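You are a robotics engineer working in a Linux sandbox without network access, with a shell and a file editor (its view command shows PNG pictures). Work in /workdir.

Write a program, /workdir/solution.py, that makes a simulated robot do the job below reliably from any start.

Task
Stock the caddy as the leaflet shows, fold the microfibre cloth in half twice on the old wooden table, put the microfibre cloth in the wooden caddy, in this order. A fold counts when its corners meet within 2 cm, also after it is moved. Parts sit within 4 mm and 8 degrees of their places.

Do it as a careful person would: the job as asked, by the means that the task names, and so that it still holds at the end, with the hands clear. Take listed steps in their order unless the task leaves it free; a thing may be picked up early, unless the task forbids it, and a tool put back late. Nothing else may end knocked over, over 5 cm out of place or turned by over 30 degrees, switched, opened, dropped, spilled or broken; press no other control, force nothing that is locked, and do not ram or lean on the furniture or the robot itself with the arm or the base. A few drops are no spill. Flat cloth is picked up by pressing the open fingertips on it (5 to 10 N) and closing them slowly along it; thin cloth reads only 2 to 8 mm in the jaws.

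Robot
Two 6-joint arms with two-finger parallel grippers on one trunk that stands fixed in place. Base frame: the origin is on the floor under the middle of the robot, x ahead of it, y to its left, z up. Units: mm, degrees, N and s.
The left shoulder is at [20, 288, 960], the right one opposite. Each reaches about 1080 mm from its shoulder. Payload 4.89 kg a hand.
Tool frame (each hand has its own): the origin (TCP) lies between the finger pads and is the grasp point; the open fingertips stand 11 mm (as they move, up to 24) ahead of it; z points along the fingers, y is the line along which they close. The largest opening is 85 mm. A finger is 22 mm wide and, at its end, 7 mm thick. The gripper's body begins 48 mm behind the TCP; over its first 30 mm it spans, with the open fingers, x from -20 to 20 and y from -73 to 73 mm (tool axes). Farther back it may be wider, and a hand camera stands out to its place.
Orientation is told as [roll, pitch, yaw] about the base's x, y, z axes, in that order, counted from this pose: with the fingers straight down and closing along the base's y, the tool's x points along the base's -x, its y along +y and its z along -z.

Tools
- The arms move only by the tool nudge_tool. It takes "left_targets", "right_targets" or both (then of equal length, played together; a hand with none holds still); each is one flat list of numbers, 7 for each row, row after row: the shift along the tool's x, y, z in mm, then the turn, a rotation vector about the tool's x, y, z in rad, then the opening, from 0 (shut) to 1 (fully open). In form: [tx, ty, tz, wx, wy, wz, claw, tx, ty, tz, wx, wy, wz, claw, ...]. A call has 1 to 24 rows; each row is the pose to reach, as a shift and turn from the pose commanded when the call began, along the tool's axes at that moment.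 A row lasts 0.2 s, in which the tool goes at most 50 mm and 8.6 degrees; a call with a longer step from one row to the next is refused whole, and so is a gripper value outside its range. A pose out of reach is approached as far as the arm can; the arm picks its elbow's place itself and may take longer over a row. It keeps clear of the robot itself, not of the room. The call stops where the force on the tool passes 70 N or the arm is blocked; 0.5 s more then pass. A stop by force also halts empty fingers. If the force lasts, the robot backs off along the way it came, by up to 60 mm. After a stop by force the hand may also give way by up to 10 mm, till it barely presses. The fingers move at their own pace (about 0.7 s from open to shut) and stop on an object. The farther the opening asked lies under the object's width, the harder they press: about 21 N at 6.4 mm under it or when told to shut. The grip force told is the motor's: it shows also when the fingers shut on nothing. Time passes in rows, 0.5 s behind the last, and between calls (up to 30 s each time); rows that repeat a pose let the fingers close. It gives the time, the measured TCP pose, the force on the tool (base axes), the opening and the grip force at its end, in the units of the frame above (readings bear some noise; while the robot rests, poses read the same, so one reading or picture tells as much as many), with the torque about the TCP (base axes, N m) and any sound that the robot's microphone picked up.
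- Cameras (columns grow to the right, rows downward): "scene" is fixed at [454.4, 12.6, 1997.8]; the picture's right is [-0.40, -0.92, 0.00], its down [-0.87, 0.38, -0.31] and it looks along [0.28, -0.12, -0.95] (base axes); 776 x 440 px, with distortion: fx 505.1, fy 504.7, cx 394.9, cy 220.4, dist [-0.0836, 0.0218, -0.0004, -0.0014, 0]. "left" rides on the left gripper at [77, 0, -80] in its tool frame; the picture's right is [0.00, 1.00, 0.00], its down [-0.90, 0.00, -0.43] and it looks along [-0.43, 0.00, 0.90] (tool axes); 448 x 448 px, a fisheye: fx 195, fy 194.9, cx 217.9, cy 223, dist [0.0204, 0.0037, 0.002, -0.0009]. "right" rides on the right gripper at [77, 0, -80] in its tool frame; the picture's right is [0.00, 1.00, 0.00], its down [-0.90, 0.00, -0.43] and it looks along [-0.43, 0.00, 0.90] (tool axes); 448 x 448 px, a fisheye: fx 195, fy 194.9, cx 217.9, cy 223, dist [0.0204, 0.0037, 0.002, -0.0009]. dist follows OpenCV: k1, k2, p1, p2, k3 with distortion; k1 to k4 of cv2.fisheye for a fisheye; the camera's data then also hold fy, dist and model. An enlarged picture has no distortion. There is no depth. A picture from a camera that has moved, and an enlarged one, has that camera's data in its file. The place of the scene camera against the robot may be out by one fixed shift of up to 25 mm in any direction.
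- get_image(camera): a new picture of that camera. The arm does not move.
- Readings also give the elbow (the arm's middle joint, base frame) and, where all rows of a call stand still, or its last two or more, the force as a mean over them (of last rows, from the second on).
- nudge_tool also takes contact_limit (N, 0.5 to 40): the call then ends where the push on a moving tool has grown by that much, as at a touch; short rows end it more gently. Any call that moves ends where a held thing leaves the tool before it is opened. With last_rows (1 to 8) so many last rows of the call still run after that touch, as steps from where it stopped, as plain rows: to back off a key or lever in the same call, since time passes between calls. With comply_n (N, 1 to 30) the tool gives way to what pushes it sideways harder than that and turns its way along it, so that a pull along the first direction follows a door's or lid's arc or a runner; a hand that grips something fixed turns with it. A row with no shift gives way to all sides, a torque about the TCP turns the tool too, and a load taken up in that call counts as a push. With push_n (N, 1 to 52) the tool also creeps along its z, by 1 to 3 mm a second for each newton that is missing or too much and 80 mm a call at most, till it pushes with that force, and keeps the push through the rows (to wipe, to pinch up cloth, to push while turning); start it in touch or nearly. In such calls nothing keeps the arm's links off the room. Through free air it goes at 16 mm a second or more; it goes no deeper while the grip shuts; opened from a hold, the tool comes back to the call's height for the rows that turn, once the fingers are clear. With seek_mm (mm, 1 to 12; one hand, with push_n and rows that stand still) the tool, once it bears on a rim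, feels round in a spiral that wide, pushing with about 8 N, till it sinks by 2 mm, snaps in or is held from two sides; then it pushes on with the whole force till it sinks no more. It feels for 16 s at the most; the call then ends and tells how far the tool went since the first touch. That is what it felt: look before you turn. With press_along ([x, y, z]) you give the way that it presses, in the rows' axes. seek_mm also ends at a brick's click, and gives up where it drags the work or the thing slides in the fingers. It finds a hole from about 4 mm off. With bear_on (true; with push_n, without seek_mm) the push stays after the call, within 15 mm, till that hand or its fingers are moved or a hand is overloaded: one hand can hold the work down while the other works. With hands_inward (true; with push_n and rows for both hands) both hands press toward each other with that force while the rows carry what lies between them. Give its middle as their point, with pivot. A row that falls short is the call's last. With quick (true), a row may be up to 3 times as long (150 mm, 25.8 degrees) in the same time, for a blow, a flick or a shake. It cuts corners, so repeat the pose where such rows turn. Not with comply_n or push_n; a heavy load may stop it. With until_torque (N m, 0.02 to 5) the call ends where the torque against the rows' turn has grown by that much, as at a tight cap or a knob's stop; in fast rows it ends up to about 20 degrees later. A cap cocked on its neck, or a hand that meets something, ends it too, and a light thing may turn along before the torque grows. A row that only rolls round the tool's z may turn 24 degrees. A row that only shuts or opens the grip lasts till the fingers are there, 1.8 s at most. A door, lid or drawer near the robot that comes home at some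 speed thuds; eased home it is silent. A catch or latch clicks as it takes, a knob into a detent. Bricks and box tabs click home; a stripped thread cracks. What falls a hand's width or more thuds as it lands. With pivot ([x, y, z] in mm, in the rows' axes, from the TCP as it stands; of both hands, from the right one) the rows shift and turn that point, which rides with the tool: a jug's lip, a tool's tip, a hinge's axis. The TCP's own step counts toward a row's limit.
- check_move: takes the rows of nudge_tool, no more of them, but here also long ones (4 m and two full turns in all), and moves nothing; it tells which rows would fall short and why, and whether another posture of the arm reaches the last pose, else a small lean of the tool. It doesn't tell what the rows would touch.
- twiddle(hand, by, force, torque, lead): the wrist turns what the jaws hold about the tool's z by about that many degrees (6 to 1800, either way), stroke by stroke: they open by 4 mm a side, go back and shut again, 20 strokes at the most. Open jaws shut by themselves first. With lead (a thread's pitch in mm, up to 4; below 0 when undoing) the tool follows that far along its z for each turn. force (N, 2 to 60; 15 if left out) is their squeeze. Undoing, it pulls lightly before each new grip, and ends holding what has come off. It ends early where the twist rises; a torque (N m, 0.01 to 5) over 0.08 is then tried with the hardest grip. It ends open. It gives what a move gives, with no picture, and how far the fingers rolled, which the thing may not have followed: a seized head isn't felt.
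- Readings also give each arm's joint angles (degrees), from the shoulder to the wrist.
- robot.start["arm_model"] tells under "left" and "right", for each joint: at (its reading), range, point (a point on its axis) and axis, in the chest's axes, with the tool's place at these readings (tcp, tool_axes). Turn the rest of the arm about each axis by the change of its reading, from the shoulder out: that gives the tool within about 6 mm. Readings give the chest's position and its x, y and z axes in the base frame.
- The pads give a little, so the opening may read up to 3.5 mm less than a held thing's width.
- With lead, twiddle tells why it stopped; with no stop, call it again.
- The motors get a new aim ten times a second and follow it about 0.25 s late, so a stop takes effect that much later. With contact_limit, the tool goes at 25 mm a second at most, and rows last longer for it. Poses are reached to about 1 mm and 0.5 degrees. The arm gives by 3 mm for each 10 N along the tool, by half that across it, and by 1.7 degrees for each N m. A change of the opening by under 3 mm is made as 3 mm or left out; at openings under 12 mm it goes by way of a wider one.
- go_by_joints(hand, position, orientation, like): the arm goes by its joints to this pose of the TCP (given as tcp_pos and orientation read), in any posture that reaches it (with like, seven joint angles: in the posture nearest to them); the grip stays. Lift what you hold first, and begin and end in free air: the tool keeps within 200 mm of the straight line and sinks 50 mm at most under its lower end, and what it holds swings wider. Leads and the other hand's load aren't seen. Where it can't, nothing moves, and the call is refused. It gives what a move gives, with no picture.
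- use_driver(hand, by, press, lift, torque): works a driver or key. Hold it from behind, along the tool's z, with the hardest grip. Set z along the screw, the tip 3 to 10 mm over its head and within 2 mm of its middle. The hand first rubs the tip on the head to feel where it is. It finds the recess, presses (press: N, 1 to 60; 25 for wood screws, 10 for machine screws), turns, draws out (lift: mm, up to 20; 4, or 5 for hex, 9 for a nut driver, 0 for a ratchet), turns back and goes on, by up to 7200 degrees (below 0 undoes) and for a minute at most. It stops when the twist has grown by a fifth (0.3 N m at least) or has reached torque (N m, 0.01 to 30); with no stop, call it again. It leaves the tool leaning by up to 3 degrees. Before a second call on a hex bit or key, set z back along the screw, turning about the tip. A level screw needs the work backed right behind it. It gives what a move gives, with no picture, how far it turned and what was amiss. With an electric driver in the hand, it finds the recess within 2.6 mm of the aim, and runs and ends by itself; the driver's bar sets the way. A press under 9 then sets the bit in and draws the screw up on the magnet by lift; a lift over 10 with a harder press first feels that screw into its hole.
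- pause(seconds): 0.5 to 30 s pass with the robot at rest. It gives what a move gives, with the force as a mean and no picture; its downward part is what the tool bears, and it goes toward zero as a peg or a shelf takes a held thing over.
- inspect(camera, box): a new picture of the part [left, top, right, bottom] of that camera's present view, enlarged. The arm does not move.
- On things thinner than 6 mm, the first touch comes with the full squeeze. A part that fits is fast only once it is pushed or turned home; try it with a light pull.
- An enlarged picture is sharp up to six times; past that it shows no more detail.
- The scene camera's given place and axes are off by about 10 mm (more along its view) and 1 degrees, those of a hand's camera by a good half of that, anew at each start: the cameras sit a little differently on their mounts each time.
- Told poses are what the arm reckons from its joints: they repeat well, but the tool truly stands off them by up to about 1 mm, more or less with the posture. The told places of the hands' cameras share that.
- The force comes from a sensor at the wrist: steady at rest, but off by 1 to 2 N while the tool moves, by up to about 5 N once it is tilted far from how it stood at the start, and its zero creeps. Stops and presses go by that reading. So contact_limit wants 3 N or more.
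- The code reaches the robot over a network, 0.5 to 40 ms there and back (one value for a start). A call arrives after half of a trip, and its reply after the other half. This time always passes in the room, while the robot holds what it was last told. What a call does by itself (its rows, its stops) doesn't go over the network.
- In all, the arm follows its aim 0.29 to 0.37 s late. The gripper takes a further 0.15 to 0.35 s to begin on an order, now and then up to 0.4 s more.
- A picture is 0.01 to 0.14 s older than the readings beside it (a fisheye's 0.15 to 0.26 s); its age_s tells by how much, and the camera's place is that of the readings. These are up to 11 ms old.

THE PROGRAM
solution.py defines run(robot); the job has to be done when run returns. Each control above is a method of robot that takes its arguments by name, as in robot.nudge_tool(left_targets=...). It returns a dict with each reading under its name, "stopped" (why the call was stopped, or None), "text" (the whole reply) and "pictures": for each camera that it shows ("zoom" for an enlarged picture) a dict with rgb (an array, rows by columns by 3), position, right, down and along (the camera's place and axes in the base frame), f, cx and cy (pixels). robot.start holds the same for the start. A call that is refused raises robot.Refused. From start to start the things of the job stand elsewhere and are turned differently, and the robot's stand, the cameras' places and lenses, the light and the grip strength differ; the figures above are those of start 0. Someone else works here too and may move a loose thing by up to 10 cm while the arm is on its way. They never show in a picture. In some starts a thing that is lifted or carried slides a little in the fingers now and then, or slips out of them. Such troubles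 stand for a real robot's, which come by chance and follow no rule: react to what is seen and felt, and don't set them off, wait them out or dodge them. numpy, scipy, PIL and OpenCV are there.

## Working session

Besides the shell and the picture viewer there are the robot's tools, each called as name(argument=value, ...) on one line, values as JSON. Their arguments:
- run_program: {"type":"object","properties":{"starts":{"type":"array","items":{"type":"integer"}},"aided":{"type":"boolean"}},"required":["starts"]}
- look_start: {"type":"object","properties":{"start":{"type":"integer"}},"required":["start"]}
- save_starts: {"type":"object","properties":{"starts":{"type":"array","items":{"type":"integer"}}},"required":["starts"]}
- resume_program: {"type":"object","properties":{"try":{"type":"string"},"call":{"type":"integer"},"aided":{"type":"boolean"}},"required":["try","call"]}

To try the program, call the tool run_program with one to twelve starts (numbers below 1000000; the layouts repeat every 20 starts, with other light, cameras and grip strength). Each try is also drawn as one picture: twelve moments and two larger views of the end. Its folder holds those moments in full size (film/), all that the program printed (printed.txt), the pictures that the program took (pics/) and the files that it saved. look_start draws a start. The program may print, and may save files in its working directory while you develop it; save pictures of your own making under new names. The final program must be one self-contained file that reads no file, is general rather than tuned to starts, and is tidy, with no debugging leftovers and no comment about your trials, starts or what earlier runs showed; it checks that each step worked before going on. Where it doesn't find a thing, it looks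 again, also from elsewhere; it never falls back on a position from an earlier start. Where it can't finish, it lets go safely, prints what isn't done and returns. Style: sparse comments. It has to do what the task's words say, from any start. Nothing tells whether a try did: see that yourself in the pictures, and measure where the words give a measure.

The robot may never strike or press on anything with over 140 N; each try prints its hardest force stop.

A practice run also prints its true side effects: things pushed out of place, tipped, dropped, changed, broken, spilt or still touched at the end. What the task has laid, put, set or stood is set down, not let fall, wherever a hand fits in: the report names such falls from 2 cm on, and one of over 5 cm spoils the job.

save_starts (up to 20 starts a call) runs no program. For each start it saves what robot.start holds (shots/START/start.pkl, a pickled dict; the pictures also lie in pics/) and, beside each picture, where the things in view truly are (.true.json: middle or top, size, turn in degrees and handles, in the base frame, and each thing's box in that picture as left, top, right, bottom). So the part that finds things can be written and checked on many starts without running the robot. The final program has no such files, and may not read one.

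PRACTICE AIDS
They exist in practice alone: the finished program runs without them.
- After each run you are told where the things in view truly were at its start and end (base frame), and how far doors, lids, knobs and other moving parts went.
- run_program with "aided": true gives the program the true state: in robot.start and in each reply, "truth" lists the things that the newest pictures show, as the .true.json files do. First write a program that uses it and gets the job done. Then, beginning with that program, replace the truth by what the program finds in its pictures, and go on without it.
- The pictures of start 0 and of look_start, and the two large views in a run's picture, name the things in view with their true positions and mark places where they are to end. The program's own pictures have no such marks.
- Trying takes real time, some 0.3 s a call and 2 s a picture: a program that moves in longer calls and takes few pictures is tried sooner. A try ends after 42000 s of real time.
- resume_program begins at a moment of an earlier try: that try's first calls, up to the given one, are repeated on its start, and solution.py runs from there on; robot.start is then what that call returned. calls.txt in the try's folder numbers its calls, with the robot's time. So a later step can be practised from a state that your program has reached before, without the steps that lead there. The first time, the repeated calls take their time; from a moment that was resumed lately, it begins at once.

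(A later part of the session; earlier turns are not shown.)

View /workdir/runs/040_start374/film.png

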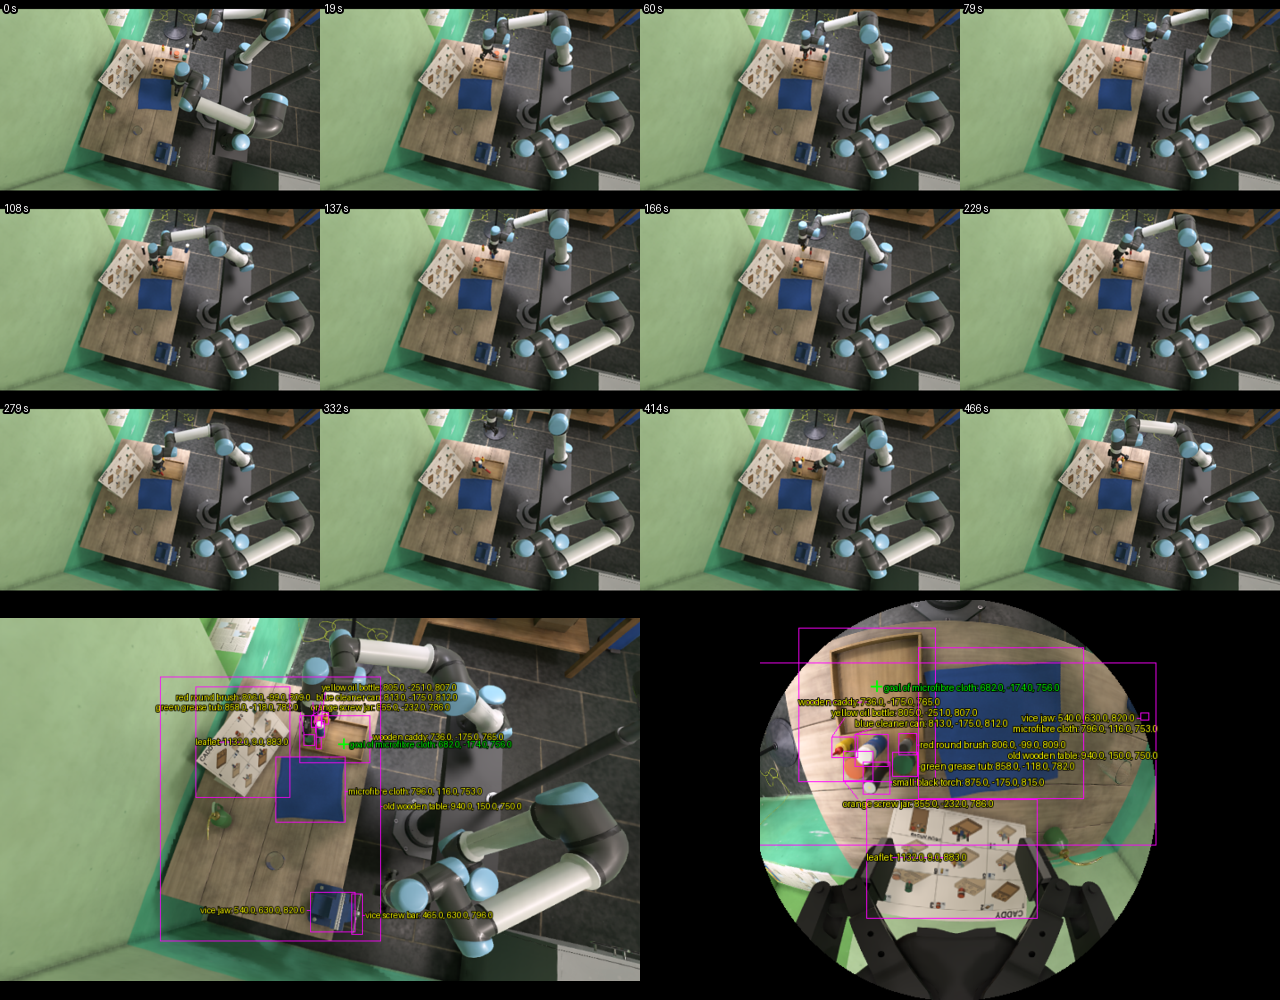

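```bash
cd /workdir && cat dev/bench.py dev/stock.py
```

```text
class Bench:
    """What stands where on the table, kept up to date from the pictures."""

    def __init__(self, body):
        self.body = body
        self.loose, self.filled = {}, []
        self.caddy = self.leaflet = self.edge = None

    def things(self, but=None):
        return [t for t in [*self.loose.values(), *map(self.caddy.seated, self.filled)] if t.kind is not but]

    def obstacles(self, but=None):
        return np.vstack([self.leaflet] + [t.cloud() for t in self.things(but)])

    def places(self):
        return {None: self.caddy.top, **{t.kind: t.middle for t in self.things()}}

    def changed(self, places):
        return any(kind not in places or np.linalg.norm(p - places[kind]) > 7 for kind, p in self.places().items())

    def survey(self):
        """Finds the caddy, learns from it how the camera truly sits, and then finds the rest."""
        body = self.body
        body.go({'left': PARK})
        for eye in ((690, -250, 1170), (640, -90, 1170), (760, -300, 1150), (600, -200, 1120)):
            body.fix = np.zeros(6)
            views = [body.look_from(eye, tool())]
            pose, rating = find_caddy(views[0], eye, 300, loose=True)
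            if rating < 0.4:
                continue
            for dx, dy, z, yaw, pitch in ((60, -170, 1050, 0, 0), (40, -80, 1070, 80, 0), (-10, -40, 1040, 140, -15),
                                          (40, 60, 1040, -80, 0), (-90, 100, 1110, 10, -25)):
                views.append(body.look_from((pose[0] + dx, pose[1] + dy, z), tool(yaw, pitch)))
            poses = [find_caddy(view, pose, 30, height=pose[3], loose=True)[0] for view in views]
            body.fix, pose, agree = calibrate(views, poses)
            self.caddy = Caddy(pose)
            foot, yaw, seen = find_leaflet([views[0], views[-1]], at(pose, TABLE))
            self.leaflet = leaflet_cloud(foot, yaw)
            self.edge, sharp = find_edge(views, self.caddy)
            note('survey', body.fix / MOUNT, pose, agree, seen, sharp)
            if agree > 0.7 and abs(pose[3] - RIM) < 4 and seen > 0.25 and sharp > 0.35:
                for kind in KINDS:
                    self.locate(views, kind, at(pose, 0) + [60, -120, 0], 380, 0.2)
                return
        raise Failed('the caddy, the leaflet and the table could not be made out')

    def locate(self, views, kind, near, span, least, stood=True):
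        """Looks for an item within span of a point, in any posture, and notes where it is."""
        others, seat = [self.caddy, *self.things(kind)], self.caddy.seated(kind)
        steps = np.arange(-span, span + 1, 5)
        spots = grid(near[0] + steps, near[1] + steps, [0]).reshape(-1, 3)
        spots = spots[spots[:, 0] > self.edge]
        spots[:, 2] = self.caddy.ground(spots)
        marks = spots[:, None] + grid([-12, 0, 12], [-12, 0, 12], [12, 35]).reshape(-1, 3)
        hint = np.mean([(view.shows(kind.parts[0][3], marks) * view.inside(view.project(marks))).max(1)
                        for view in views], 0)
        spots = spots[(hint > 0.3) | (apart(spots, near) < 20)]
        guesses = [(spots[apart(spots, seat.foot) > 7], UP), (seat.foot[None], UP)]
        thing, rating = best_thing(views, kind, guesses, others)
        if rating < (least if stood else 0.65):
            guesses = fallen(kind, spots[np.round(spots[:, :2].sum(1) / 5) % 2 == 0], self.caddy.ground)
            other, better = best_thing(views, kind, guesses, others, keep=40)
            note('fallen', better)
            if better > max(rating + 0.05, 0.3):
                thing, rating = other, better
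        note('locate', kind.name, len(views), span, rating, thing=thing)
        if rating < least:
            return False
        self.forget(kind)
        if thing.stands and apart(thing.foot, seat.foot) < 7:
            self.filled.append(kind)
        else:
            self.loose[kind] = thing
        return True

    def forget(self, kind):
        self.loose.pop(kind, None)
        self.filled = [other for other in self.filled if other is not kind]

    def follow_caddy(self, view, held=()):
        """Finds the caddy anew, in case it was moved; tells whether the picture shows it."""
        things = [*self.loose.values(), *held]
        pose, rating = fit_caddy(view, self.caddy.pose, self.filled, [*self.things(), *held])
        if rating < 0.8:
            other = find_caddy(view, pose, 130, self.filled, things, pose[3])[0]
            other, better = fit_caddy(view, other, self.filled, things + [*map(Caddy(other).seated, self.filled)])
            if better > max(rating + 0.12, 0.66):
                pose, rating = other, better
        note('caddy', rating, caddy=pose)
        if rating > 0.6:
            self.caddy = Caddy(pose)
        return rating > 0.6

    def follow_things(self, view, but=None, held=()):
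        """Looks for the loose items near the hand that are no longer where they were."""
        for kind, thing in list(self.loose.items()):
            others = [self.caddy, *self.things(kind), *held]
            spine = thing.foot + np.outer([0.1, 0.5, 0.9], thing.axis) * thing.length
            if kind is not but and np.linalg.norm(thing.middle - view.eye) < 380 and view.sees(spine, others).all():
                match = colour_match([view], kind, thing.foot[None], thing.axis, others)[0]
                if match * edge_match(view, thing, others) < 0.2:
                    self.locate([view], kind, thing.middle, 130, 0.42)


NOISE = np.array([[0.8], [0.012]])


def in_hand(kind, pitch, depth):
    """An item in the tool's frame, gripped at an angle to its axis with the fingertips that far past it."""
    R = tool(0, pitch)
    p = kind.hold[0] * UP - (tips(kind.hold[1]) - depth) * R[:, 2]
    return Thing(kind, -p @ R, UP @ R)


def best_pose(held, thing, gap, points, dislike, least=2.5):
    """The hand's best pose for having the held item where the thing is: score, position and rotation."""
    best = -100.0, None, None
    shut, lowest = held.kind.hold[1], thing.cloud()[:, 2].min()
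    for angle in np.arange(0, 360, 7.5):
        R = thing.frame @ turn(angle) @ held.frame.T
        p = thing.foot - R @ held.foot
        if R[2, 2] > -0.46 or abs(R[2, 1]) > 0.3:
            continue
        if not all(reachable('right', q, R) for q in (p, at(p, ABOVE_ALL + max(underhang(R, shut), p[2] - lowest)))):
            continue
        room, cost = 16.0, dislike(p, R) + 15 * abs(R[2, 1])
        for lift, width in ((0, shut + gap), (0, shut), (25, shut + gap), (55, shut + gap), (90, shut + gap)):
            if room - cost > best[0]:
                room = min(room, clearance(p + lift * UP, R, width, points))
        if room > least and room - cost > best[0]:
            best = room - cost, p, R
    return best


class Stocker:
    """Puts the items in their holes with the right hand."""

    def __init__(self, bench):
        self.bench, self.body = bench, bench.body
        self.held = self.bias = None
        self.failed = []

    def pose(self):
        return self.body.pos('right'), self.body.rot('right')

    def carried(self):
        return [self.held.moved(*self.pose())] if self.held else []

    def move(self, *stops, **options):
        """Moves through the stops and tells whether it got there; a lost item ends the attempt."""
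        stopped = self.body.go(*({'right': stop} for stop in stops), **options)
        lost = 'left the tool' in (stopped or '')
        if self.held and (lost or self.body.width('right') < 0.4 * self.held.kind.hold[1]):
            self.held = None
            raise Retry('it slipped from the fingers')
        return not stopped

    def travel(self, p, R, claw=None):
        """Goes toward the place above a pose; with an item, low and slowly, and a part of a long way at a time."""
        bench, start = self.bench, self.pose()
        shape = hand_cloud(max(self.body.width('right'), 85 * (claw or 0)))
        points, ground = bench.obstacles(), lambda P: np.full(P.shape[:-1], ABOVE_ALL - LIFT)
        if self.held:
            shape = np.vstack([shape, self.held.cloud()])
            points, ground = np.vstack([points, bench.caddy.cloud()]), bench.caddy.ground
        for margin in (8, 4, 0) if self.held else (24, 12, 8, 4, 0):
            stops = route(start, (p, R), shape, points, ground, margin, bench.edge + 40)
            if stops:
                break
        else:
            raise Retry('no clear way')
        note('travel', margin, len(stops), np.array([s[0] for s in stops[::6] + stops[-1:]]).round().astype(int).tolist())
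        if self.held:
            self.move(*stops[:18 if len(stops) > 24 else 24], hold=2, contact_limit=5)
        elif margin < 24:
            self.move(*[(*stop, claw) for stop in stops], step=12, hold=2)
        else:
            self.move(*[(*stop, claw) for stop in stops], hold=2)

    def goals(self, kind):
        """Where an item may be put: in its hole, else stood or laid in the compartment to be gripped anew."""
        caddy = self.bench.caddy
        back = -caddy.frame[:, 0]
        lying = caddy.point(-55, 0, FLOOR + kind.hold[1] / 2) - back * kind.parts[-1][1] / 2
        return [caddy.seated(kind), Thing(kind, caddy.point(-65, 0, FLOOR)), Thing(kind, lying, back)]

    def plan_placing(self, held, goal, now):
        bench, kind = self.bench, held.kind
        rim = at(goal.foot, RIM) + kind.hole[2] * ring(12)

        def dislike(p, R):
            seen = self.body.view_from(p + (RIM + 7 - FLOOR) * UP, R, kind.hold[1]).sees(rim, bench.things(kind))
            return 8 * (1 - seen.mean()) + 0.02 * way('right', p, now, p, R)[2]

        return best_pose(held, goal, 8, np.vstack([bench.obstacles(kind), bench.caddy.cloud()]), dislike,
                         -1 if self.held else 2.5)

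    def plan_grip(self, thing):
        """The best grip of an item: how it will lie in the hand, the hand's pose, its opening and the goal it suits."""
        kind, now = thing.kind, self.pose()[1]
        points = np.vstack([self.bench.obstacles(kind), self.bench.caddy.cloud()])

        def dislike(p, R):
            again = sum(np.linalg.norm(rotvec(R.T @ other)) < 0.6 for other in self.failed)
            return 8 * again + 0.02 * way('right', p, now, p, R)[2]

        if thing.stands:
            grips = [(pitch, 10, max(0.35 * pitch, -0.2 * pitch)) for pitch in (0, -12, 12, -24, 24, -34, 34)]
        else:
            grips = [(side * pitch, depth, -0.6 * depth) for side in (-1, 1) for depth in (10, 5, 1)
                     for pitch in (30, 38, 45, 52, 60, 75, 90, 105, 120, 135, 150)]
        best = -np.inf, None
        for gap, least in ((16, 2.5), (8, 0.5)):
            for pitch, depth, cost in grips:
                held = in_hand(kind, pitch, depth)
                score, p, R = best_pose(held, thing, gap, points, dislike, least)
                for i, goal in enumerate(self.goals(kind)):
                    further = np.linalg.norm(goal.middle - thing.middle) > 25 or goal.axis @ thing.axis < 0.9
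                    if p is not None and further and score - cost - 25 * i + 16 > best[0]:
                        placing, q, _ = self.plan_placing(held, goal, R)
                        if q is not None and score - cost - 25 * i + placing > best[0]:
                            best = score - cost - 25 * i + placing, (held, p, R, (kind.hold[1] + gap) / 85, i)
            note('plan', gap, best[0], best[1] and (best[1][4], round(np.degrees(np.arccos(min(1, -best[1][2][2, 2]))))))
            if best[1]:
                return best[1]
        raise Retry('no grip within reach')

    def search(self, kind, near):
        """Looks for an item from more and more places."""
        bench, views = self.bench, []
        bench.forget(kind)
        x, y = np.clip(near[:2], [540, -420], [800, 100])
        for eye, yaw in (((x - 50, y, 1090), 0), ((x, y - 110, 1090), 70), ((x, y + 110, 1090), -70),
                         ((560, -400, 1130), 0), ((820, -380, 1120), 0), ((700, 130, 1150), 0),
                         ((690, -150, 1170), 120)):
            views.append(self.body.look_from(eye, tool(yaw)))
            bench.follow_caddy(views[-1])
            if len(views) > 1 and bench.locate(views[-3:], kind, (x, y), 450, 0.34, False):
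                return bench.follow_things(views[-1], kind)
        raise Retry('it is nowhere to be seen')

    def sight(self, kind):
        """Looks at an item from close by; tells whether all is where it was thought to be."""
        bench, view = self.bench, self.body.look()
        thing, places = bench.loose[kind], bench.places()
        bench.follow_caddy(view)
        seen = any(bench.locate([view], kind, thing.middle, span, least, thing.stands)
                   for span, least in ((15, 0.22), (130, 0.33)))
        if not seen or kind in bench.filled:
            raise Retry('it is not where it was')
        bench.follow_things(view, kind)
        return not bench.changed(places)

    def approach(self, kind):
        """Brings the open hand just over an item; returns the pose to grip it in and the goal that this is good for."""
        bench = self.bench
        for _ in range(5):
            held, p, R, claw, goal = self.plan_grip(bench.loose[kind])
            self.travel(p, R, claw)
            over = bench.loose[kind].cloud()[:, 2].max() + 8 + tips(85 * claw)
            if self.sight(kind) and self.move((at(p, over),), contact_limit=4) and self.sight(kind):
                p = p + at(bench.loose[kind].middle - held.moved(p, R).middle, 0)
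                self.move((at(p, over),), hold=1)
                return p, goal
            self.rise()
        raise Retry('it does not keep still')

    def pick(self, kind):
        """Grips an item; returns which goal it is to go to."""
        bench, body = self.bench, self.body
        p, goal = self.approach(kind)
        if not self.move((p,), contact_limit=4) and body.pos('right')[2] > p[2] + 4:
            raise Retry('the fingers met something')
        body.still({'right': [0] * 4})
        note('grip', body.width('right'), body.read['right_finger_force'], body.read['right_contact_force'])
        if abs(body.width('right') - kind.hold[1] + 2) > 6:
            raise Retry('the grip missed')
        thing = bench.loose.pop(kind)
        p, R = self.pose()
        seen = thing.moved(-p @ R, R.T)
        self.held, self.bias = Thing(kind, seen.foot * [1, 0, 1], seen.axis * [1, 0, 1]), np.zeros((2, 3))
        if thing.stands:
            change, rating = self.look_at_held()
            note('reference', rating, change[0], np.degrees(change[1]))
            if rating > 0.35 and np.linalg.norm(change[0]) < 6:
                self.bias = change
        if bench.caddy.ground(thing.middle) == RIM:
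            self.move((p + 45 * UP,), step=10)
        return goal

    def look_at_held(self):
        """How far the held item's foot and axis seem to have moved in the fingers, and a rating."""
        held, thing = self.held, self.carried()[0]
        view = self.body.look(np.vstack([thing.cloud(), thing.foot - 45 * thing.axis]))
        before = Thing(held.kind, *[held.foot, held.axis] + self.bias)
        now, rating = held_thing(view, before, [self.bench.caddy, *self.bench.things()])
        return np.array([now.foot - before.foot, now.axis - before.axis]), rating

    def aim(self, goal):
        """Looks at the caddy and at the held item; returns the hand's pose that brings the item to its goal."""
        bench, kind = self.bench, self.held.kind
        view = self.body.look()
        found = bench.follow_caddy(view, self.carried())
        bench.follow_things(view, held=self.carried())
        foot = self.carried()[0].foot
        if foot[2] > RIM + 12 or bench.caddy.ground(foot) < RIM:
            change, rating = self.look_at_held()
            slid, swung = (change - np.clip(change, -NOISE, NOISE)) * [1, 0, 1] * (rating > 0.35)
            self.held = Thing(kind, self.held.foot + slid, self.held.axis + swung)
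            note('held', rating, change[0], np.degrees(change[1]), thing=self.carried()[0])
        return found, *self.plan_placing(self.held, self.goals(kind)[goal], self.pose()[1])[1:]

    def place(self, goal):
        """Brings the held item to its goal and lets go of it there."""
        bench, body, kind = self.bench, self.body, self.held.kind
        found, (_, p, R) = False, self.plan_placing(self.held, self.goals(kind)[goal], self.pose()[1])
        for _ in range(18):
            here = self.pose()[0]
            if p is None and goal == 2:
                raise Retry('there is no room for the hand')
            if p is None:
                goal += 1
            elif max(way('right', *self.pose(), at(p, here[2]), R)[1:]) > 9:
                self.travel(p, R)
            elif not found:
                self.move((at(here, min(here[2] + 30, p[2] + 130)),), step=10, hold=2)
            elif self.lower(p, R, goal == 0):
                break
            found, p, R = self.aim(goal)
        else:
            raise Retry('it would not go in')
        thing, self.held = self.carried()[0], None
        self.set_down()
        if goal == 0 and thing.foot[2] < FLOOR + 5:
            bench.filled.append(kind)
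        else:
            view = body.look()
            bench.follow_caddy(view, [thing])
            bench.locate([view], kind, thing.middle, 15, 0.22, thing.stands)

    def lower(self, p, R, hole):
        """Lowers the held item till it touches; tells whether it is down."""
        body = self.body
        self.move((at(p, body.pos('right')[2]), R), hold=2)
        self.move((p - 6 * UP,), contact_limit=4)
        note('lower', body.pos('right')[2] - p[2], body.read['right_contact_force'])
        if hole and 8 < body.pos('right')[2] - p[2] < 34:
            self.move((p - 2 * UP,), step=2, contact_limit=10)
            note('again', body.pos('right') - p, body.read['right_contact_force'])
        if hole and 17 < body.pos('right')[2] - p[2] < 34:
            body.still({'right': [0, 0]}, push_n=8, seek_mm=5, press_along=(-UP @ R).tolist())
            note('seek', body.pos('right') - p, body.read['right_contact_force'])
        if body.pos('right')[2] < p[2] + 17:
            return True
        self.move((body.pos('right') + 25 * UP,), step=10, hold=2)
        return False

    def rise(self):
        p, R = self.pose()
        self.move((at(p, max(p[2], ABOVE_ALL + underhang(R, 0))),), step=25)

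    def set_down(self):
        """Lowers what the hand still holds till it bears on something, lets go and rises."""
        if self.held:
            self.held = None
            self.move((self.body.pos('right') - 200 * UP,), contact_limit=4)
        self.body.still({'right': [min(1, (self.body.width('right') + 10) / 85)] * 5})
        self.rise()

    def check(self):
        """Looks at the stocked caddy from two sides and sees to any item that isn't in its hole."""
        bench, deck = self.bench, self.bench.caddy.point(100, 0, 1060)
        views = []
        for offset, yaw, pitch in (([-130, -60, 0], 20, -20), ([-20, -130, 0], 85, -20)):
            views.append(self.body.look_from(deck + offset, tool(yaw, pitch)))
            bench.follow_caddy(views[-1])
        for kind in KINDS:
            if not bench.locate(views, kind, bench.caddy.seated(kind).foot, 10, 0.2):
                bench.forget(kind)
            self.stock(kind)

    def stock(self, kind):
        bench, trouble, self.failed = self.bench, None, []
        near = bench.caddy.top + [0, -200, 0]
        for _ in range(8):
            try:
                if kind not in bench.loose and kind not in bench.filled:
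                    self.search(kind, near)
                if kind in bench.filled:
                    return
                self.place(self.pick(kind))
            except Retry as error:
                note('RETRY', kind.name, error)
                trouble, near = error, self.body.pos('right')
                self.failed.append(self.pose()[1])
                self.set_down()
                bench.forget(kind)
        raise Failed(trouble)
```

```bash
cd /workdir && cat dev/see.py dev/items.py; cat runs/040_start374/pics/256_right.json; cat dev/lib.py
```

```text
class Boxes:
    """Boxes in a frame, as something that hides the view."""

    def __init__(self, p, R, boxes):
        self.p, self.R, self.boxes = p, R, np.array(boxes, float)

    def blocks(self, eye, P, grow=0.0):
        o, d = (eye - self.p) @ self.R, (P - eye) @ self.R
        d = np.where(np.abs(d) < 1e-6, 1e-6, d)
        hit = np.zeros(P.shape[:-1], bool)
        for low, high in self.boxes:
            a, b = (low - grow - o) / d, (high + grow - o) / d
            enter, leave = np.minimum(a, b).max(-1), np.maximum(a, b).min(-1)
            hit |= (enter <= leave) & (enter <= 1) & (leave >= 0)
        return hit


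class View:
    """A picture with its camera. fix: how that camera truly sits (shift, turn), in its own axes."""

    def __init__(self, pic, fix, hand=None):
        self.pic, self.hand = pic, hand
        self.rgb = np.asarray(pic['rgb'])
        self.f = np.array([pic['f'], pic.get('fy', pic['f'])], float)
        self.c = np.array([pic['cx'], pic['cy']]) - 0.5
        self.fisheye = pic.get('model') == 'fisheye'
        self.told = Rot.from_matrix(np.array([pic[k] for k in ('right', 'down', 'along')], float).T)
        self.tone = np.sqrt(self.rgb.astype('f4'))
        self.tints = None
        self.mount(fix)

    def mount(self, fix):
        self.eye = np.asarray(self.pic['position'], float) + self.told.apply(fix[:3])
        self.axes = (self.told * Rot.from_rotvec(fix[3:])).as_matrix()

    def project(self, P):
        d = (P - self.eye) @ self.axes
        if self.fisheye:
            r = np.maximum(np.hypot(d[..., 0], d[..., 1]), 1e-9)
            a = np.minimum(np.arctan2(r, d[..., 2]), 1.5)
            s = a * np.polyval([*self.pic['dist'][::-1], 1], a * a) / r
        else:
            s = 1 / np.maximum(d[..., 2], 1e-3)
        return d[..., :2] * s[..., None] * self.f + self.c

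    def inside(self, uv):
        ok = ((uv > 4) & (uv < np.array(self.rgb.shape[1::-1]) - 5)).all(-1)
        return ok & (np.linalg.norm(uv - self.c, axis=-1) < 212) if self.fisheye else ok

    def sees(self, P, things=()):
        """Which points are in the picture, hidden neither by the hand nor by the things."""
        p, R, width = self.hand
        ok = self.inside(self.project(P)) & ~Boxes(p, R, hand_boxes(width)[:-1]).blocks(self.eye, P)
        for thing in things:
            ok &= ~thing.blocks(self.eye, P, 1.5)
        return ok

    def flat(self, image, P):
        uv = self.project(P).astype('f4')
        return cv2.remap(image, uv[..., 0], uv[..., 1], cv2.INTER_LINEAR, borderMode=cv2.BORDER_REPLICATE)

    def tint(self, colour):
        """How well each pixel fits a colour, from 0 to 1."""
        if self.tints is None:
            h, s, v = cv2.split(cv2.cvtColor(cv2.GaussianBlur(self.rgb.astype('f4') / 255, (0, 0), 0.6),
                                             cv2.COLOR_RGB2HSV))
            h, burnt, v = (h + 60) % 360 - 60, ramp(v, 0.9, 0.97), v / np.percentile(v, 85)
            self.tints = {name: ramp(h, a, b) * ramp(h, d, c) * ramp(s, *strong) * ramp(v, 0.06, 0.14)
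                          for name, (a, b, c, d, strong) in HUES.items()}
            light_yellow = burnt * ramp(h, 48, 54) * ramp(h, 68, 62) * ramp(s, 0.14, 0.28)
            self.tints.update(white=ramp(s, 0.36, 0.16) * ramp(v, 0.25, 0.55), any=np.ones_like(v),
                              black=ramp(v, 0.5, 0.33) * ramp(s, 0.55, 0.38), pale=1 - s,
                              grey=ramp(v, 0.85, 0.55) * ramp(s, 0.4, 0.24), burnt=burnt * ramp(s, 0.45, 0.3),
                              yellow=np.maximum(self.tints['yellow'], light_yellow))
        return self.tints[colour]

    def shows(self, colour, P):
        uv = np.clip(np.round(self.project(P)).astype(int), 0, np.array(self.rgb.shape[1::-1]) - 1)
        return self.tint(colour)[uv[..., 1], uv[..., 0]]

    def edges(self, P, T, reach, image=None):
        """The strongest edge within reach (px) of each point, across its tangent: place, normal, strength."""
        uv = self.project(P)
        t = unit(self.project(P + 0.2 * T) - uv)
        n = t[:, ::-1] * [1, -1]
        s = np.arange(-reach - 2.5, reach + 2.6, 0.5)
        cut = 0
        for k in (-1, 0, 1):
            q = ((uv + k * t)[:, None] + n[:, None] * s[:, None]).astype('f4')
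            cut = cut + cv2.remap(self.tone if image is None else image, q[..., 0], q[..., 1], cv2.INTER_CUBIC,
                                  borderMode=cv2.BORDER_REPLICATE) / 3
        g = np.linalg.norm(np.atleast_3d(gaussian_filter1d(cut, 1.5, axis=1, order=1)), axis=2)
        peaks = g * (g >= maximum_filter(g, (1, 3))) * np.exp(-0.5 * (s / reach) ** 2)
        i = np.argmax(peaks[:, 4:-4], 1) + 4
        a, b, c = (g[np.arange(len(i)), i + k] for k in (-1, 0, 1))
        off = s[i] + 0.5 * np.clip(0.5 * (a - c) / np.minimum(a - 2 * b + c, -1e-6), -1, 1)
        return uv + n * off[:, None], n, b * (b >= np.maximum(a, c))

    def contrast(self, P, T, shifts):
        """For each shift of the points, how much of them lies on edges along their tangents, from 0 to 1."""
        step = max(1.0, 1.2 * self.f[0] / np.linalg.norm(P.mean(0) - self.eye))
        n = unit(self.project(P + 0.2 * T) - self.project(P))[:, ::-1] * [step, -step]
        uv = self.project(P + shifts[:, None])
        a, b = (cv2.remap(self.tone, *cv2.split((uv + s * n).astype('f4')), cv2.INTER_LINEAR,
                          borderMode=cv2.BORDER_REPLICATE) for s in (-1, 1))
        change = np.linalg.norm(a - b, axis=2)
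        return (change / (change + 1.2)).mean(1)

    def misfit(self, P, found, normals):
        return ((self.project(P) - found) * normals).sum(1)

    def support(self, P, T, mm=0.7):
        """How well an edge bears out each point, from 0 to 1."""
        slack = max(0.8, mm * self.f[0] / np.median(np.linalg.norm(P - self.eye, axis=1)))
        found, n, strength = self.edges(P, T, 3 * slack)
        return ramp(strength, 0.04, 0.14) * ramp(np.abs(self.misfit(P, found, n)), 1.6 * slack, 0.6 * slack)


def solve(residuals, x, scale=0.7):
    """Least squares that shrugs off outliers."""
    for loss in ('soft_l1', 'cauchy'):
        x = x + least_squares(lambda d: residuals(x + d), np.zeros(len(x)), loss=loss, f_scale=scale,
                              x_scale='jac', max_nfev=25).x
    return x


def track(view, pose, outline, place, reaches, prior=None):
    """Fits pose to the picture's edges. outline(pose) gives model points and tangents, place their frame."""
    for reach in reaches:
        P, T = outline(pose)
        if len(P) < 12:
            break
        o, R = place(pose)
        scale = view.f[0] / np.median(np.linalg.norm(o + P @ R.T - view.eye, axis=1))
        found, n, strength = view.edges(o + P @ R.T, T @ R.T, max(1.5, reach * scale))
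        weight = ramp(strength, 0.03, 0.15)

        def residuals(q):
            o, R = place(q)
            return np.r_[weight * view.misfit(o + P @ R.T, found, n), prior(q) if prior else []]

        pose = solve(residuals, pose, max(0.6, 0.25 * scale))
    return pose


def caddy_frame(pose):
    return np.array([pose[0], pose[1], pose[3]]), turn(pose[2])


def caddy_edges(filled):
    """Points and tangents of the edges of the caddy's top."""
    P, T = [], []
    for kind in KINDS:
        if kind not in filled:
            x, y, r = kind.hole
            P.append([x, y, 0] + r * ring(40))
            T.append(np.cross(UP, ring(40)))
    for x0, x1, y in ((-160, 160, 103), (-154, 45, 97)):
        corners = np.array([[x0, -y, 0], [x1, -y, 0], [x1, y, 0], [x0, y, 0]], float)
        for a, b in zip(corners, np.roll(corners, -1, 0)):
            P.append(np.linspace(a, b, int(np.linalg.norm(b - a) / 5))[1:-1])
            T.append(np.tile(unit(b - a), (len(P[-1]), 1)))
    return np.vstack(P), np.vstack(T)


def caddy_guesses(view, near, span, filled, things, height):
    """The likeliest poses (x, y, yaw, height) of the caddy within span of a point."""
    cell, pad = 2.0, 100
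    steps = np.arange(-int(span / cell) - pad, int(span / cell) + pad + 1) * cell
    G = grid(near[0] + steps, near[1] + steps, [height])[:, :, 0]
    seen = view.sees(G, things).astype('f4')
    flat = cv2.GaussianBlur(view.flat(view.tone, G), (0, 0), 0.7)
    gx, gy = np.gradient(flat, axis=(0, 1))
    energy = (gx * gx + gy * gy).sum(2) + 0.05
    fields = [cv2.GaussianBlur(f.sum(2) / energy * seen, (0, 0), 0.7) for f in (gx * gx - gy * gy, 2 * gx * gy)]
    P, T = caddy_edges(filled)
    guesses = []
    for yaw in np.arange(-42, 42.1, 1.5):
        i, j = np.round((P @ turn(yaw).T)[:, :2] / cell + pad).astype(int).T
        t = T @ turn(yaw).T
        masks = np.zeros((3, 2 * pad + 1, 2 * pad + 1), 'f4')
        masks[:, i, j] = t[:, 1] ** 2 - t[:, 0] ** 2, -2 * t[:, 0] * t[:, 1], np.ones(len(t))
        a, b, count = (cv2.matchTemplate(f, m, cv2.TM_CCORR) for f, m in zip(fields + [seen], masks))
        score = (a + b) / np.maximum(count, 0.45 * len(P))
        for _ in range(2):
            i, j = np.unravel_index(score.argmax(), score.shape)
            guesses.append((score[i, j], np.r_[G[i + pad, j + pad, :2], yaw, height]))
            score[max(i - 2, 0):i + 3, max(j - 2, 0):j + 3] = 0
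    return [pose for _, pose in sorted(guesses, key=lambda g: -g[0])[:4]]


def fit_caddy(view, pose, filled, things, loose=False):
    """Refines a pose of the caddy (its height too, if loose) and rates it from 0 to 1."""
    P, T = caddy_edges(filled)

    def outline(q):
        o, R = caddy_frame(q)
        ok = view.sees(o + P @ R.T, things)
        return P[ok], T[ok]

    height = pose[3]
    pose = track(view, pose, outline, lambda q: caddy_frame(q if loose else [*q[:3], height]),
                 (5, 4, 3, 2, 1.5) if loose else (2.5, 2, 1.2), lambda q: [0.01 * (q[3] - height)])
    (p, t), (o, R) = outline(pose), caddy_frame(pose)
    if len(p) < 40:
        return pose, 0.0
    return pose, view.support(o + p @ R.T, t @ R.T, 1.2 if loose else 0.7).sum() / max(len(p), 0.3 * len(P))


def find_caddy(view, near, span, filled=(), things=(), height=RIM, loose=False):
    guesses = caddy_guesses(view, near, span, filled, things, height)
    return max((fit_caddy(view, g, filled, things, loose) for g in guesses), key=lambda fit: fit[1])


def calibrate(views, poses):
    """The camera's true mounting and the caddy's pose from several views of it, with the share of edges that agree."""
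    P, T = caddy_edges(())
    poses = list(poses)
    x = np.r_[np.zeros(6), np.mean(poses, 0)]
    for reach in (4, 2.5):
        marks = []
        for view, pose in zip(views, poses):
            o, R = caddy_frame(pose)
            ok = view.sees(o + P @ R.T)
            found, n, strength = view.edges(o + P[ok] @ R.T, T[ok] @ R.T, reach)
            marks.append((P[ok][strength > 0.08], found[strength > 0.08], n[strength > 0.08]))

        def residuals(x):
            o, R = caddy_frame(x[6:])
            for view in views:
                view.mount(x[:6] * MOUNT)
            return np.concatenate([v.misfit(o + p @ R.T, found, n) for v, (p, found, n) in zip(views, marks)])

        x = solve(residuals, x)
        agree = np.split(np.abs(residuals(x)) < 1.5, np.cumsum([len(m[0]) for m in marks])[:-1])
        poses = [x[6:]] * len(views)
    return x[:6] * MOUNT, x[6:], min(a.mean() for a in agree)


MOUNT = np.array([1, 1, 1, 0.003, 0.003, 0.003])


SIDEWAYS = grid(np.arange(-8, 9, 2), np.arange(-8, 9, 2), [0]).reshape(-1, 3)
STANDING, LYING, LEANING = np.array([[9, 9, 0, 0, 0], [5, 0, 5, 0, 6], [5, 3, 5, 6, 6]])


def upright(axis):
    """A frame whose z is the axis."""
    x = unit(np.cross([0.0, 1.0, 0.0] if abs(axis[2]) > 0.8 else UP, axis))
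    return np.c_[x, np.cross(axis, x), axis]


class Thing:
    """One of the round items, by the middle of its foot and its axis."""

    def __init__(self, kind, foot, axis=UP):
        self.kind, self.foot, self.axis = kind, np.array(foot, float), unit(axis)
        self.frame = upright(self.axis)
        self.length = kind.parts[-1][1]
        self.radius = max(part[2] for part in kind.parts)
        self.middle = self.foot + self.axis * self.length / 2
        self.stands = self.axis[2] > 0.96

    def moved(self, p, R):
        return Thing(self.kind, p + R @ self.foot, R @ self.axis)

    def cloud(self):
        P = [[0, 0, z] + r * ring(int(r) + 6) for a, b, r, _ in self.kind.parts
             for z in np.linspace(a, b, int((b - a) / 9) + 2)]
        P += [[0, 0, z] + r * ring(int(r) + 1) for z in (0, self.length) for r in (0, self.kind.parts[-1][2] / 2)]
        return self.foot + np.vstack(P) @ self.frame.T

    def blocks(self, eye, P, grow=0.0, reach=1.0):
        """Which lines of sight from the eye to the points pass through it."""
        o, d = (eye - self.foot) @ self.frame, (P - eye) @ self.frame
        dz = np.where(np.abs(d[..., 2]) < 1e-6, 1e-6, d[..., 2])
        closest = -(d[..., :2] @ o[:2]) / np.maximum((d[..., :2] ** 2).sum(-1), 1e-9)
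        hit = np.zeros(P.shape[:-1], bool)
        for a, b, r, _ in self.kind.parts:
            ta, tb = (a - grow - o[2]) / dz, (b + grow - o[2]) / dz
            lo, hi = np.maximum(np.minimum(ta, tb), 0), np.minimum(np.maximum(ta, tb), reach)
            t = np.clip(closest, lo, hi)[..., None]
            hit |= (lo < hi) & (np.linalg.norm(o[:2] + t * d[..., :2], axis=-1) < r + grow)
        return hit

    def outline(self, view, things=()):
        """Points and tangents, in its own frame, of its contour and of the borders between its colours."""
        eye = (view.eye - self.foot) @ self.frame
        P, T, border = [], [], []
        parts = self.kind.parts
        for i, (a, b, r, colour) in enumerate(parts):
            n = ring(int(3 * r) + 4)
            for z, other in ((a, parts[max(i - 1, 0)][3]), (b, colour)):
                P.append([0, 0, z] + r * n)
                T.append(np.cross(UP, n))
                border += [other != colour] * len(n)
            if np.hypot(*eye[:2]) > r + 1:
                angle = np.degrees(np.arccos(r / np.hypot(*eye[:2])))
                count = max(0, int((b - a) / 2.5))
                for side in (-1, 1):
                    edge = r * turn(heading(eye) + side * angle)[:, 0]
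                    P.append(edge + np.linspace(a, b, count + 2)[1:-1, None] * UP)
                    T.append(np.tile(UP, (count, 1)))
                    border += [False] * count
        P, T = np.vstack(P), np.vstack(T)
        W = self.foot + P @ self.frame.T
        ok = np.where(border, ~self.blocks(view.eye, W, -0.1), ~self.blocks(view.eye, W, -0.1, 9.0))
        ok &= view.sees(W, things)
        return P[ok], T[ok]

    def skin(self):
        """Points, normals, areas and colours of its surface, in its own frame."""
        P, N, area, colours = [], [], [], []
        parts = self.kind.parts
        for a, b, r, colour in parts:
            count = int((b - a) / 10) + 1
            for z in np.linspace(a, b, 2 * count + 1)[1::2]:
                P.append([0, 0, z] + 0.9 * r * ring(8))
                N.append(ring(8))
                area += [(b - a) / count * r * np.pi / 4] * 8
                colours += [colour] * 8
        for (_, _, r, colour), z, side in ((parts[0], 0, -1), (parts[-1], self.length, 1)):
            P.append([0, 0, z] + 0.75 * r * ring(8))
            N.append(np.tile(side * UP, (8, 1)))
            area += [r * r * np.pi / 8] * 8
            colours += [colour] * 8
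        return np.vstack(P), np.vstack(N), np.array(area), colours


def fit_thing(view, thing, slack, things=(), reaches=(3, 2, 1.2)):
    """Refines a thing's pose from its edges. slack: how far it may shift and tilt along its own axes."""
    def place(q):
        q = q * slack
        return thing.foot + thing.frame @ q[:3], thing.frame @ Rot.from_rotvec([q[3] / 60, q[4] / 60, 0]).as_matrix()

    def outline(q):
        o, R = place(q)
        now = Thing(thing.kind, o, R[:, 2])
        return [v @ now.frame.T @ R for v in now.outline(view, things)]

    o, R = place(track(view, np.zeros(5), outline, place, reaches, lambda q: np.repeat(0.4 * q, 12)))
    return Thing(thing.kind, o, R[:, 2])


def colour_match(views, kind, feet, axis, things=()):
    """How well the pictures' colours fit the item at each of these feet, from 0 to 1."""
    model = Thing(kind, np.zeros(3), axis)
    P, N, area, colours = model.skin()
    level = np.round(2 * P[:, 2] / model.length).astype(int)
    P, N, ends, colours = P @ model.frame.T, N @ model.frame.T, N[:, 2] != 0, np.array(colours)
    spine = feet[:, None] + np.outer([0.1, 0.5, 0.9], axis) * model.length
    groups = [(name, end, (colours == name) & (ends == end))
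              for name in set(colours) - {'any'} for end in (False, True)]
    hits, shown, weights = np.zeros((3, len(groups), len(feet)))
    around, count = np.zeros((2, len(feet)))
    for view in views:
        line = view.eye - spine[:, 1]
        size = (view.f[0] / np.linalg.norm(line, axis=1)) ** 2
        seen, line = view.sees(spine, things), unit(line)
        weight = np.maximum(line @ N.T - 0.25, 0) * area * size[:, None]
        for i, (name, end, group) in enumerate(groups):
            w = weight[:, group] * seen[:, level[group]]
            glare = 0.25 * (end and name in HUES)
            if name in HUES and abs(axis[2]) < 0.5:
                glare = np.maximum(glare, 0.65 * view.shows('burnt', feet[:, None] + P[group]))
            hits[i] += (w * np.maximum(view.shows(name, feet[:, None] + P[group]), glare)).sum(1)
            shown[i] += w.sum(1)
            weights[i] += weight[:, group].sum(1) + 0.03 * (not end) * area[group].sum() * size
        side = unit(np.cross(axis, line) + 1e-6)[:, None] * (model.radius + 7)
        out = view.shows(kind.parts[0][3], np.concatenate([spine + side, spine - side], 1))
        around += (out * np.tile(seen, 2)).mean(1)
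        count += seen.mean(1)
    share = np.sqrt(weights) / np.maximum(np.sqrt(weights).sum(0), 1e-6)
    match = np.exp((share * np.log(0.02 + (hits + 0.01 * weights) / (shown + 0.05 * weights + 1e-6))).sum(0))
    return match * (1 - 0.6 * around / np.maximum(count, 1e-6)) * ramp(count, 0.3, 0.9)


def edge_match(view, thing, things=()):
    P, T = thing.outline(view, things)
    return view.support(thing.foot + P @ thing.frame.T, T @ thing.frame.T).mean() if len(P) > 15 else 0.0


def settle(views, thing, shifts, things):
    """Tries small shifts of a guess against colours and edges: rating, thing and the picture that shows it best."""
    outlines = [thing.outline(view, things) for view in views]
    i = np.argmax([len(P) * v.f[0] / np.linalg.norm(v.eye - thing.middle) for v, (P, _) in zip(views, outlines)])
    view, (P, T) = views[i], outlines[i]
    if len(P) < 15:
        return 0.0, thing, view
    edges = view.contrast(thing.foot + P @ thing.frame.T, T @ thing.frame.T, shifts)
    rating = edges * np.sqrt(colour_match(views, thing.kind, thing.foot + shifts, thing.axis, things))
    return rating.max(), Thing(thing.kind, thing.foot + shifts[rating.argmax()], thing.axis), view


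def best_thing(views, kind, guesses, things, keep=10):
    """The best of the guesses, a list of (feet, axis), fitted to the pictures, and its rating from 0 to 1."""
    ranked = []
    for feet, axis in guesses:
        match = colour_match(views, kind, feet, axis, things) if len(feet) else np.zeros(1)
        for _ in range(8):
            i = match.argmax()
            if match[i] > 0.15:
                ranked.append((match[i], Thing(kind, feet[i], axis)))
                match = match * (np.linalg.norm(feet - feet[i], axis=1) > 14)
    ranked.sort(key=lambda r: -r[0])
    ranked = sorted((settle(views, thing, SIDEWAYS, things) for _, thing in ranked[:keep]), key=lambda r: -r[0])
    best = None, 0.0
    for rough, thing, view in ranked[:3]:
        if rough > 0.75 * ranked[0][0]:
            rise = abs(thing.axis[2])
            thing = fit_thing(view, thing, STANDING if rise > 0.9 else LYING if rise < 0.1 else LEANING, things)
            colours = colour_match(views, kind, thing.foot[None], thing.axis, things)[0]
            best = max(best, (thing, colours * edge_match(view, thing, things)), key=lambda b: b[1])
    return best


def fallen(kind, spots, ground):
    """Guesses for an item that lies, leans or stands on its head with its middle over one of the spots."""
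    length = kind.parts[-1][1]
    along, radii = np.array([(z - length / 2, r) for a, b, r, _ in kind.parts for z in (a, (a + b) / 2, b)]).T
    guesses = [(spots + length * UP, -UP)] if length < 70 else []
    for yaw, rise in grid(np.arange(0, 360, 15), [-18, 0, 18]).reshape(-1, 2):
        axis = turn(yaw) @ turn(rise, [0, -1, 0])[:, 0]
        under = ground(spots[:, None] + np.outer(along, axis))
        middles = np.c_[spots[:, :2], (under + radii - along * axis[2]).max(1)]
        guesses.append((middles[(rise == 0) | (rise * (under[:, -1] - under[:, 0]) > 0)] - axis * length / 2, axis))
    return guesses


def held_thing(view, held, things):
    """Where the held item lies in the tool's frame now, and a rating: it may have slid or swung in the fingers."""
    p, R, _ = view.hand
    kind = held.kind
    grip = held.foot - held.axis * (held.foot[2] - 14) / held.axis[2] if held.axis[2] < -0.7 else held.middle
    best = held, 0.0
    for swings, sides in (([-5, -2.5, 0, 2.5, 5], [0]), (np.arange(-40, 41, 5), np.arange(-12, 13, 3))):
        guesses = [held.moved(p, R)]
        for swing in swings:
            S = turn(swing, [0, 1, 0])
            thing = held.moved(grip - S @ grip, S)
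            slides = grid(np.arange(kind.hold[0] - held.length - 8, 7), sides).reshape(-1, 2)
            slides = slides @ [thing.axis, np.cross([0, 1, 0], thing.axis)] @ R.T
            guesses.append(settle([view], thing.moved(p, R), slides, things)[:2])
        for thing in guesses[:1] + [g[1] for g in sorted(guesses[1:], key=lambda g: -g[0])[:3]]:
            for slack in ([1, 1, 1, 0, 0], [1, 1, 1, 0.6, 0.6]):
                thing = fit_thing(view, thing, np.array(slack), things, (2, 1.2))
                colours = colour_match([view], kind, thing.foot[None], thing.axis, things)[0]
                now = thing.moved(-p @ R, R.T)
                rating = edge_match(view, thing, things) * np.sqrt(colours)
                rating -= min(0.12, 1.2 * np.linalg.norm(now.axis - held.axis))
                best = max(best, (now, rating), key=lambda b: b[1])
        if best[1] > 0.5:
            break
    return best
{"position": [726.4, -25.4, 1160.5], "right": [-0.0057, 0.998, 0.0628], "down": [0.8427, -0.029, 0.5376], "along": [0.5384, 0.056, -0.8408], "f": 195.0, "cx": 217.9, "cy": 223.0, "fy": 194.9, "dist": [0.0204, 0.0037, 0.002, -0.0009], "model": "fisheye", "age_s": 0.224}import sys,pickle,os,time
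for f in os.environ.get('PARTS','head geo see').split():
    exec(open(f'/workdir/dev/{f}.py').read())
np.set_printoptions(precision=2, suppress=True, linewidth=200)
def load(r): return pickle.load(open(f'/workdir/runs/{r}/log.pkl','rb'))
def V(e,fix=np.zeros(6)): return View(e['pic'],fix,(e['p'],e['R'],e['w']))
def sheet(ims,cols,name='pics/m.png'):
    h=max(i.shape[0] for i in ims); w=max(i.shape[1] for i in ims)
    ims=[np.pad(i,((0,h-i.shape[0]),(0,w-i.shape[1]),(0,0))) for i in ims]
    while len(ims)%cols: ims.append(ims[0]*0)
    cv2.imwrite(name,np.vstack([np.hstack(ims[i:i+cols]) for i in range(0,len(ims),cols)])[...,::-1])
def dots(im,uv,col=(0,255,255),k=1):
    for u in uv*k+(k-1)/2:
        if 0<=u[0]<im.shape[1]-.5 and 0<=u[1]<im.shape[0]-.5: im[int(round(u[1])),int(round(u[0]))]=col
    return im
kind=lambda n:([k for k in KINDS if k.name.split()[-1] in n]+[None])[0]
def logs(): 
    F=pickle.load(open('/workdir/dev/fix.pkl','rb'))
    for s in range(4):
        L,T=load(f'014_start{s}'); yield s,[e for e in L if e['pic'].get('model')=='fisheye'],T,F[s]
    for s in (4,5,6,7,8,9,14,19):
        L,T=load(f'016_start{s}'); yield s,L,T,T['fix']
def truths(T): return {kind(n).name:Thing(kind(n),at(t['centre'],t['foot_top_z'][0])) for k,t in T.items() if isinstance(k,tuple) for n in [k[0]] if kind(n) and 'oil can' not in n and 'green oil' not in n and t['size'][2]<125 and 'vice' not in n}
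```

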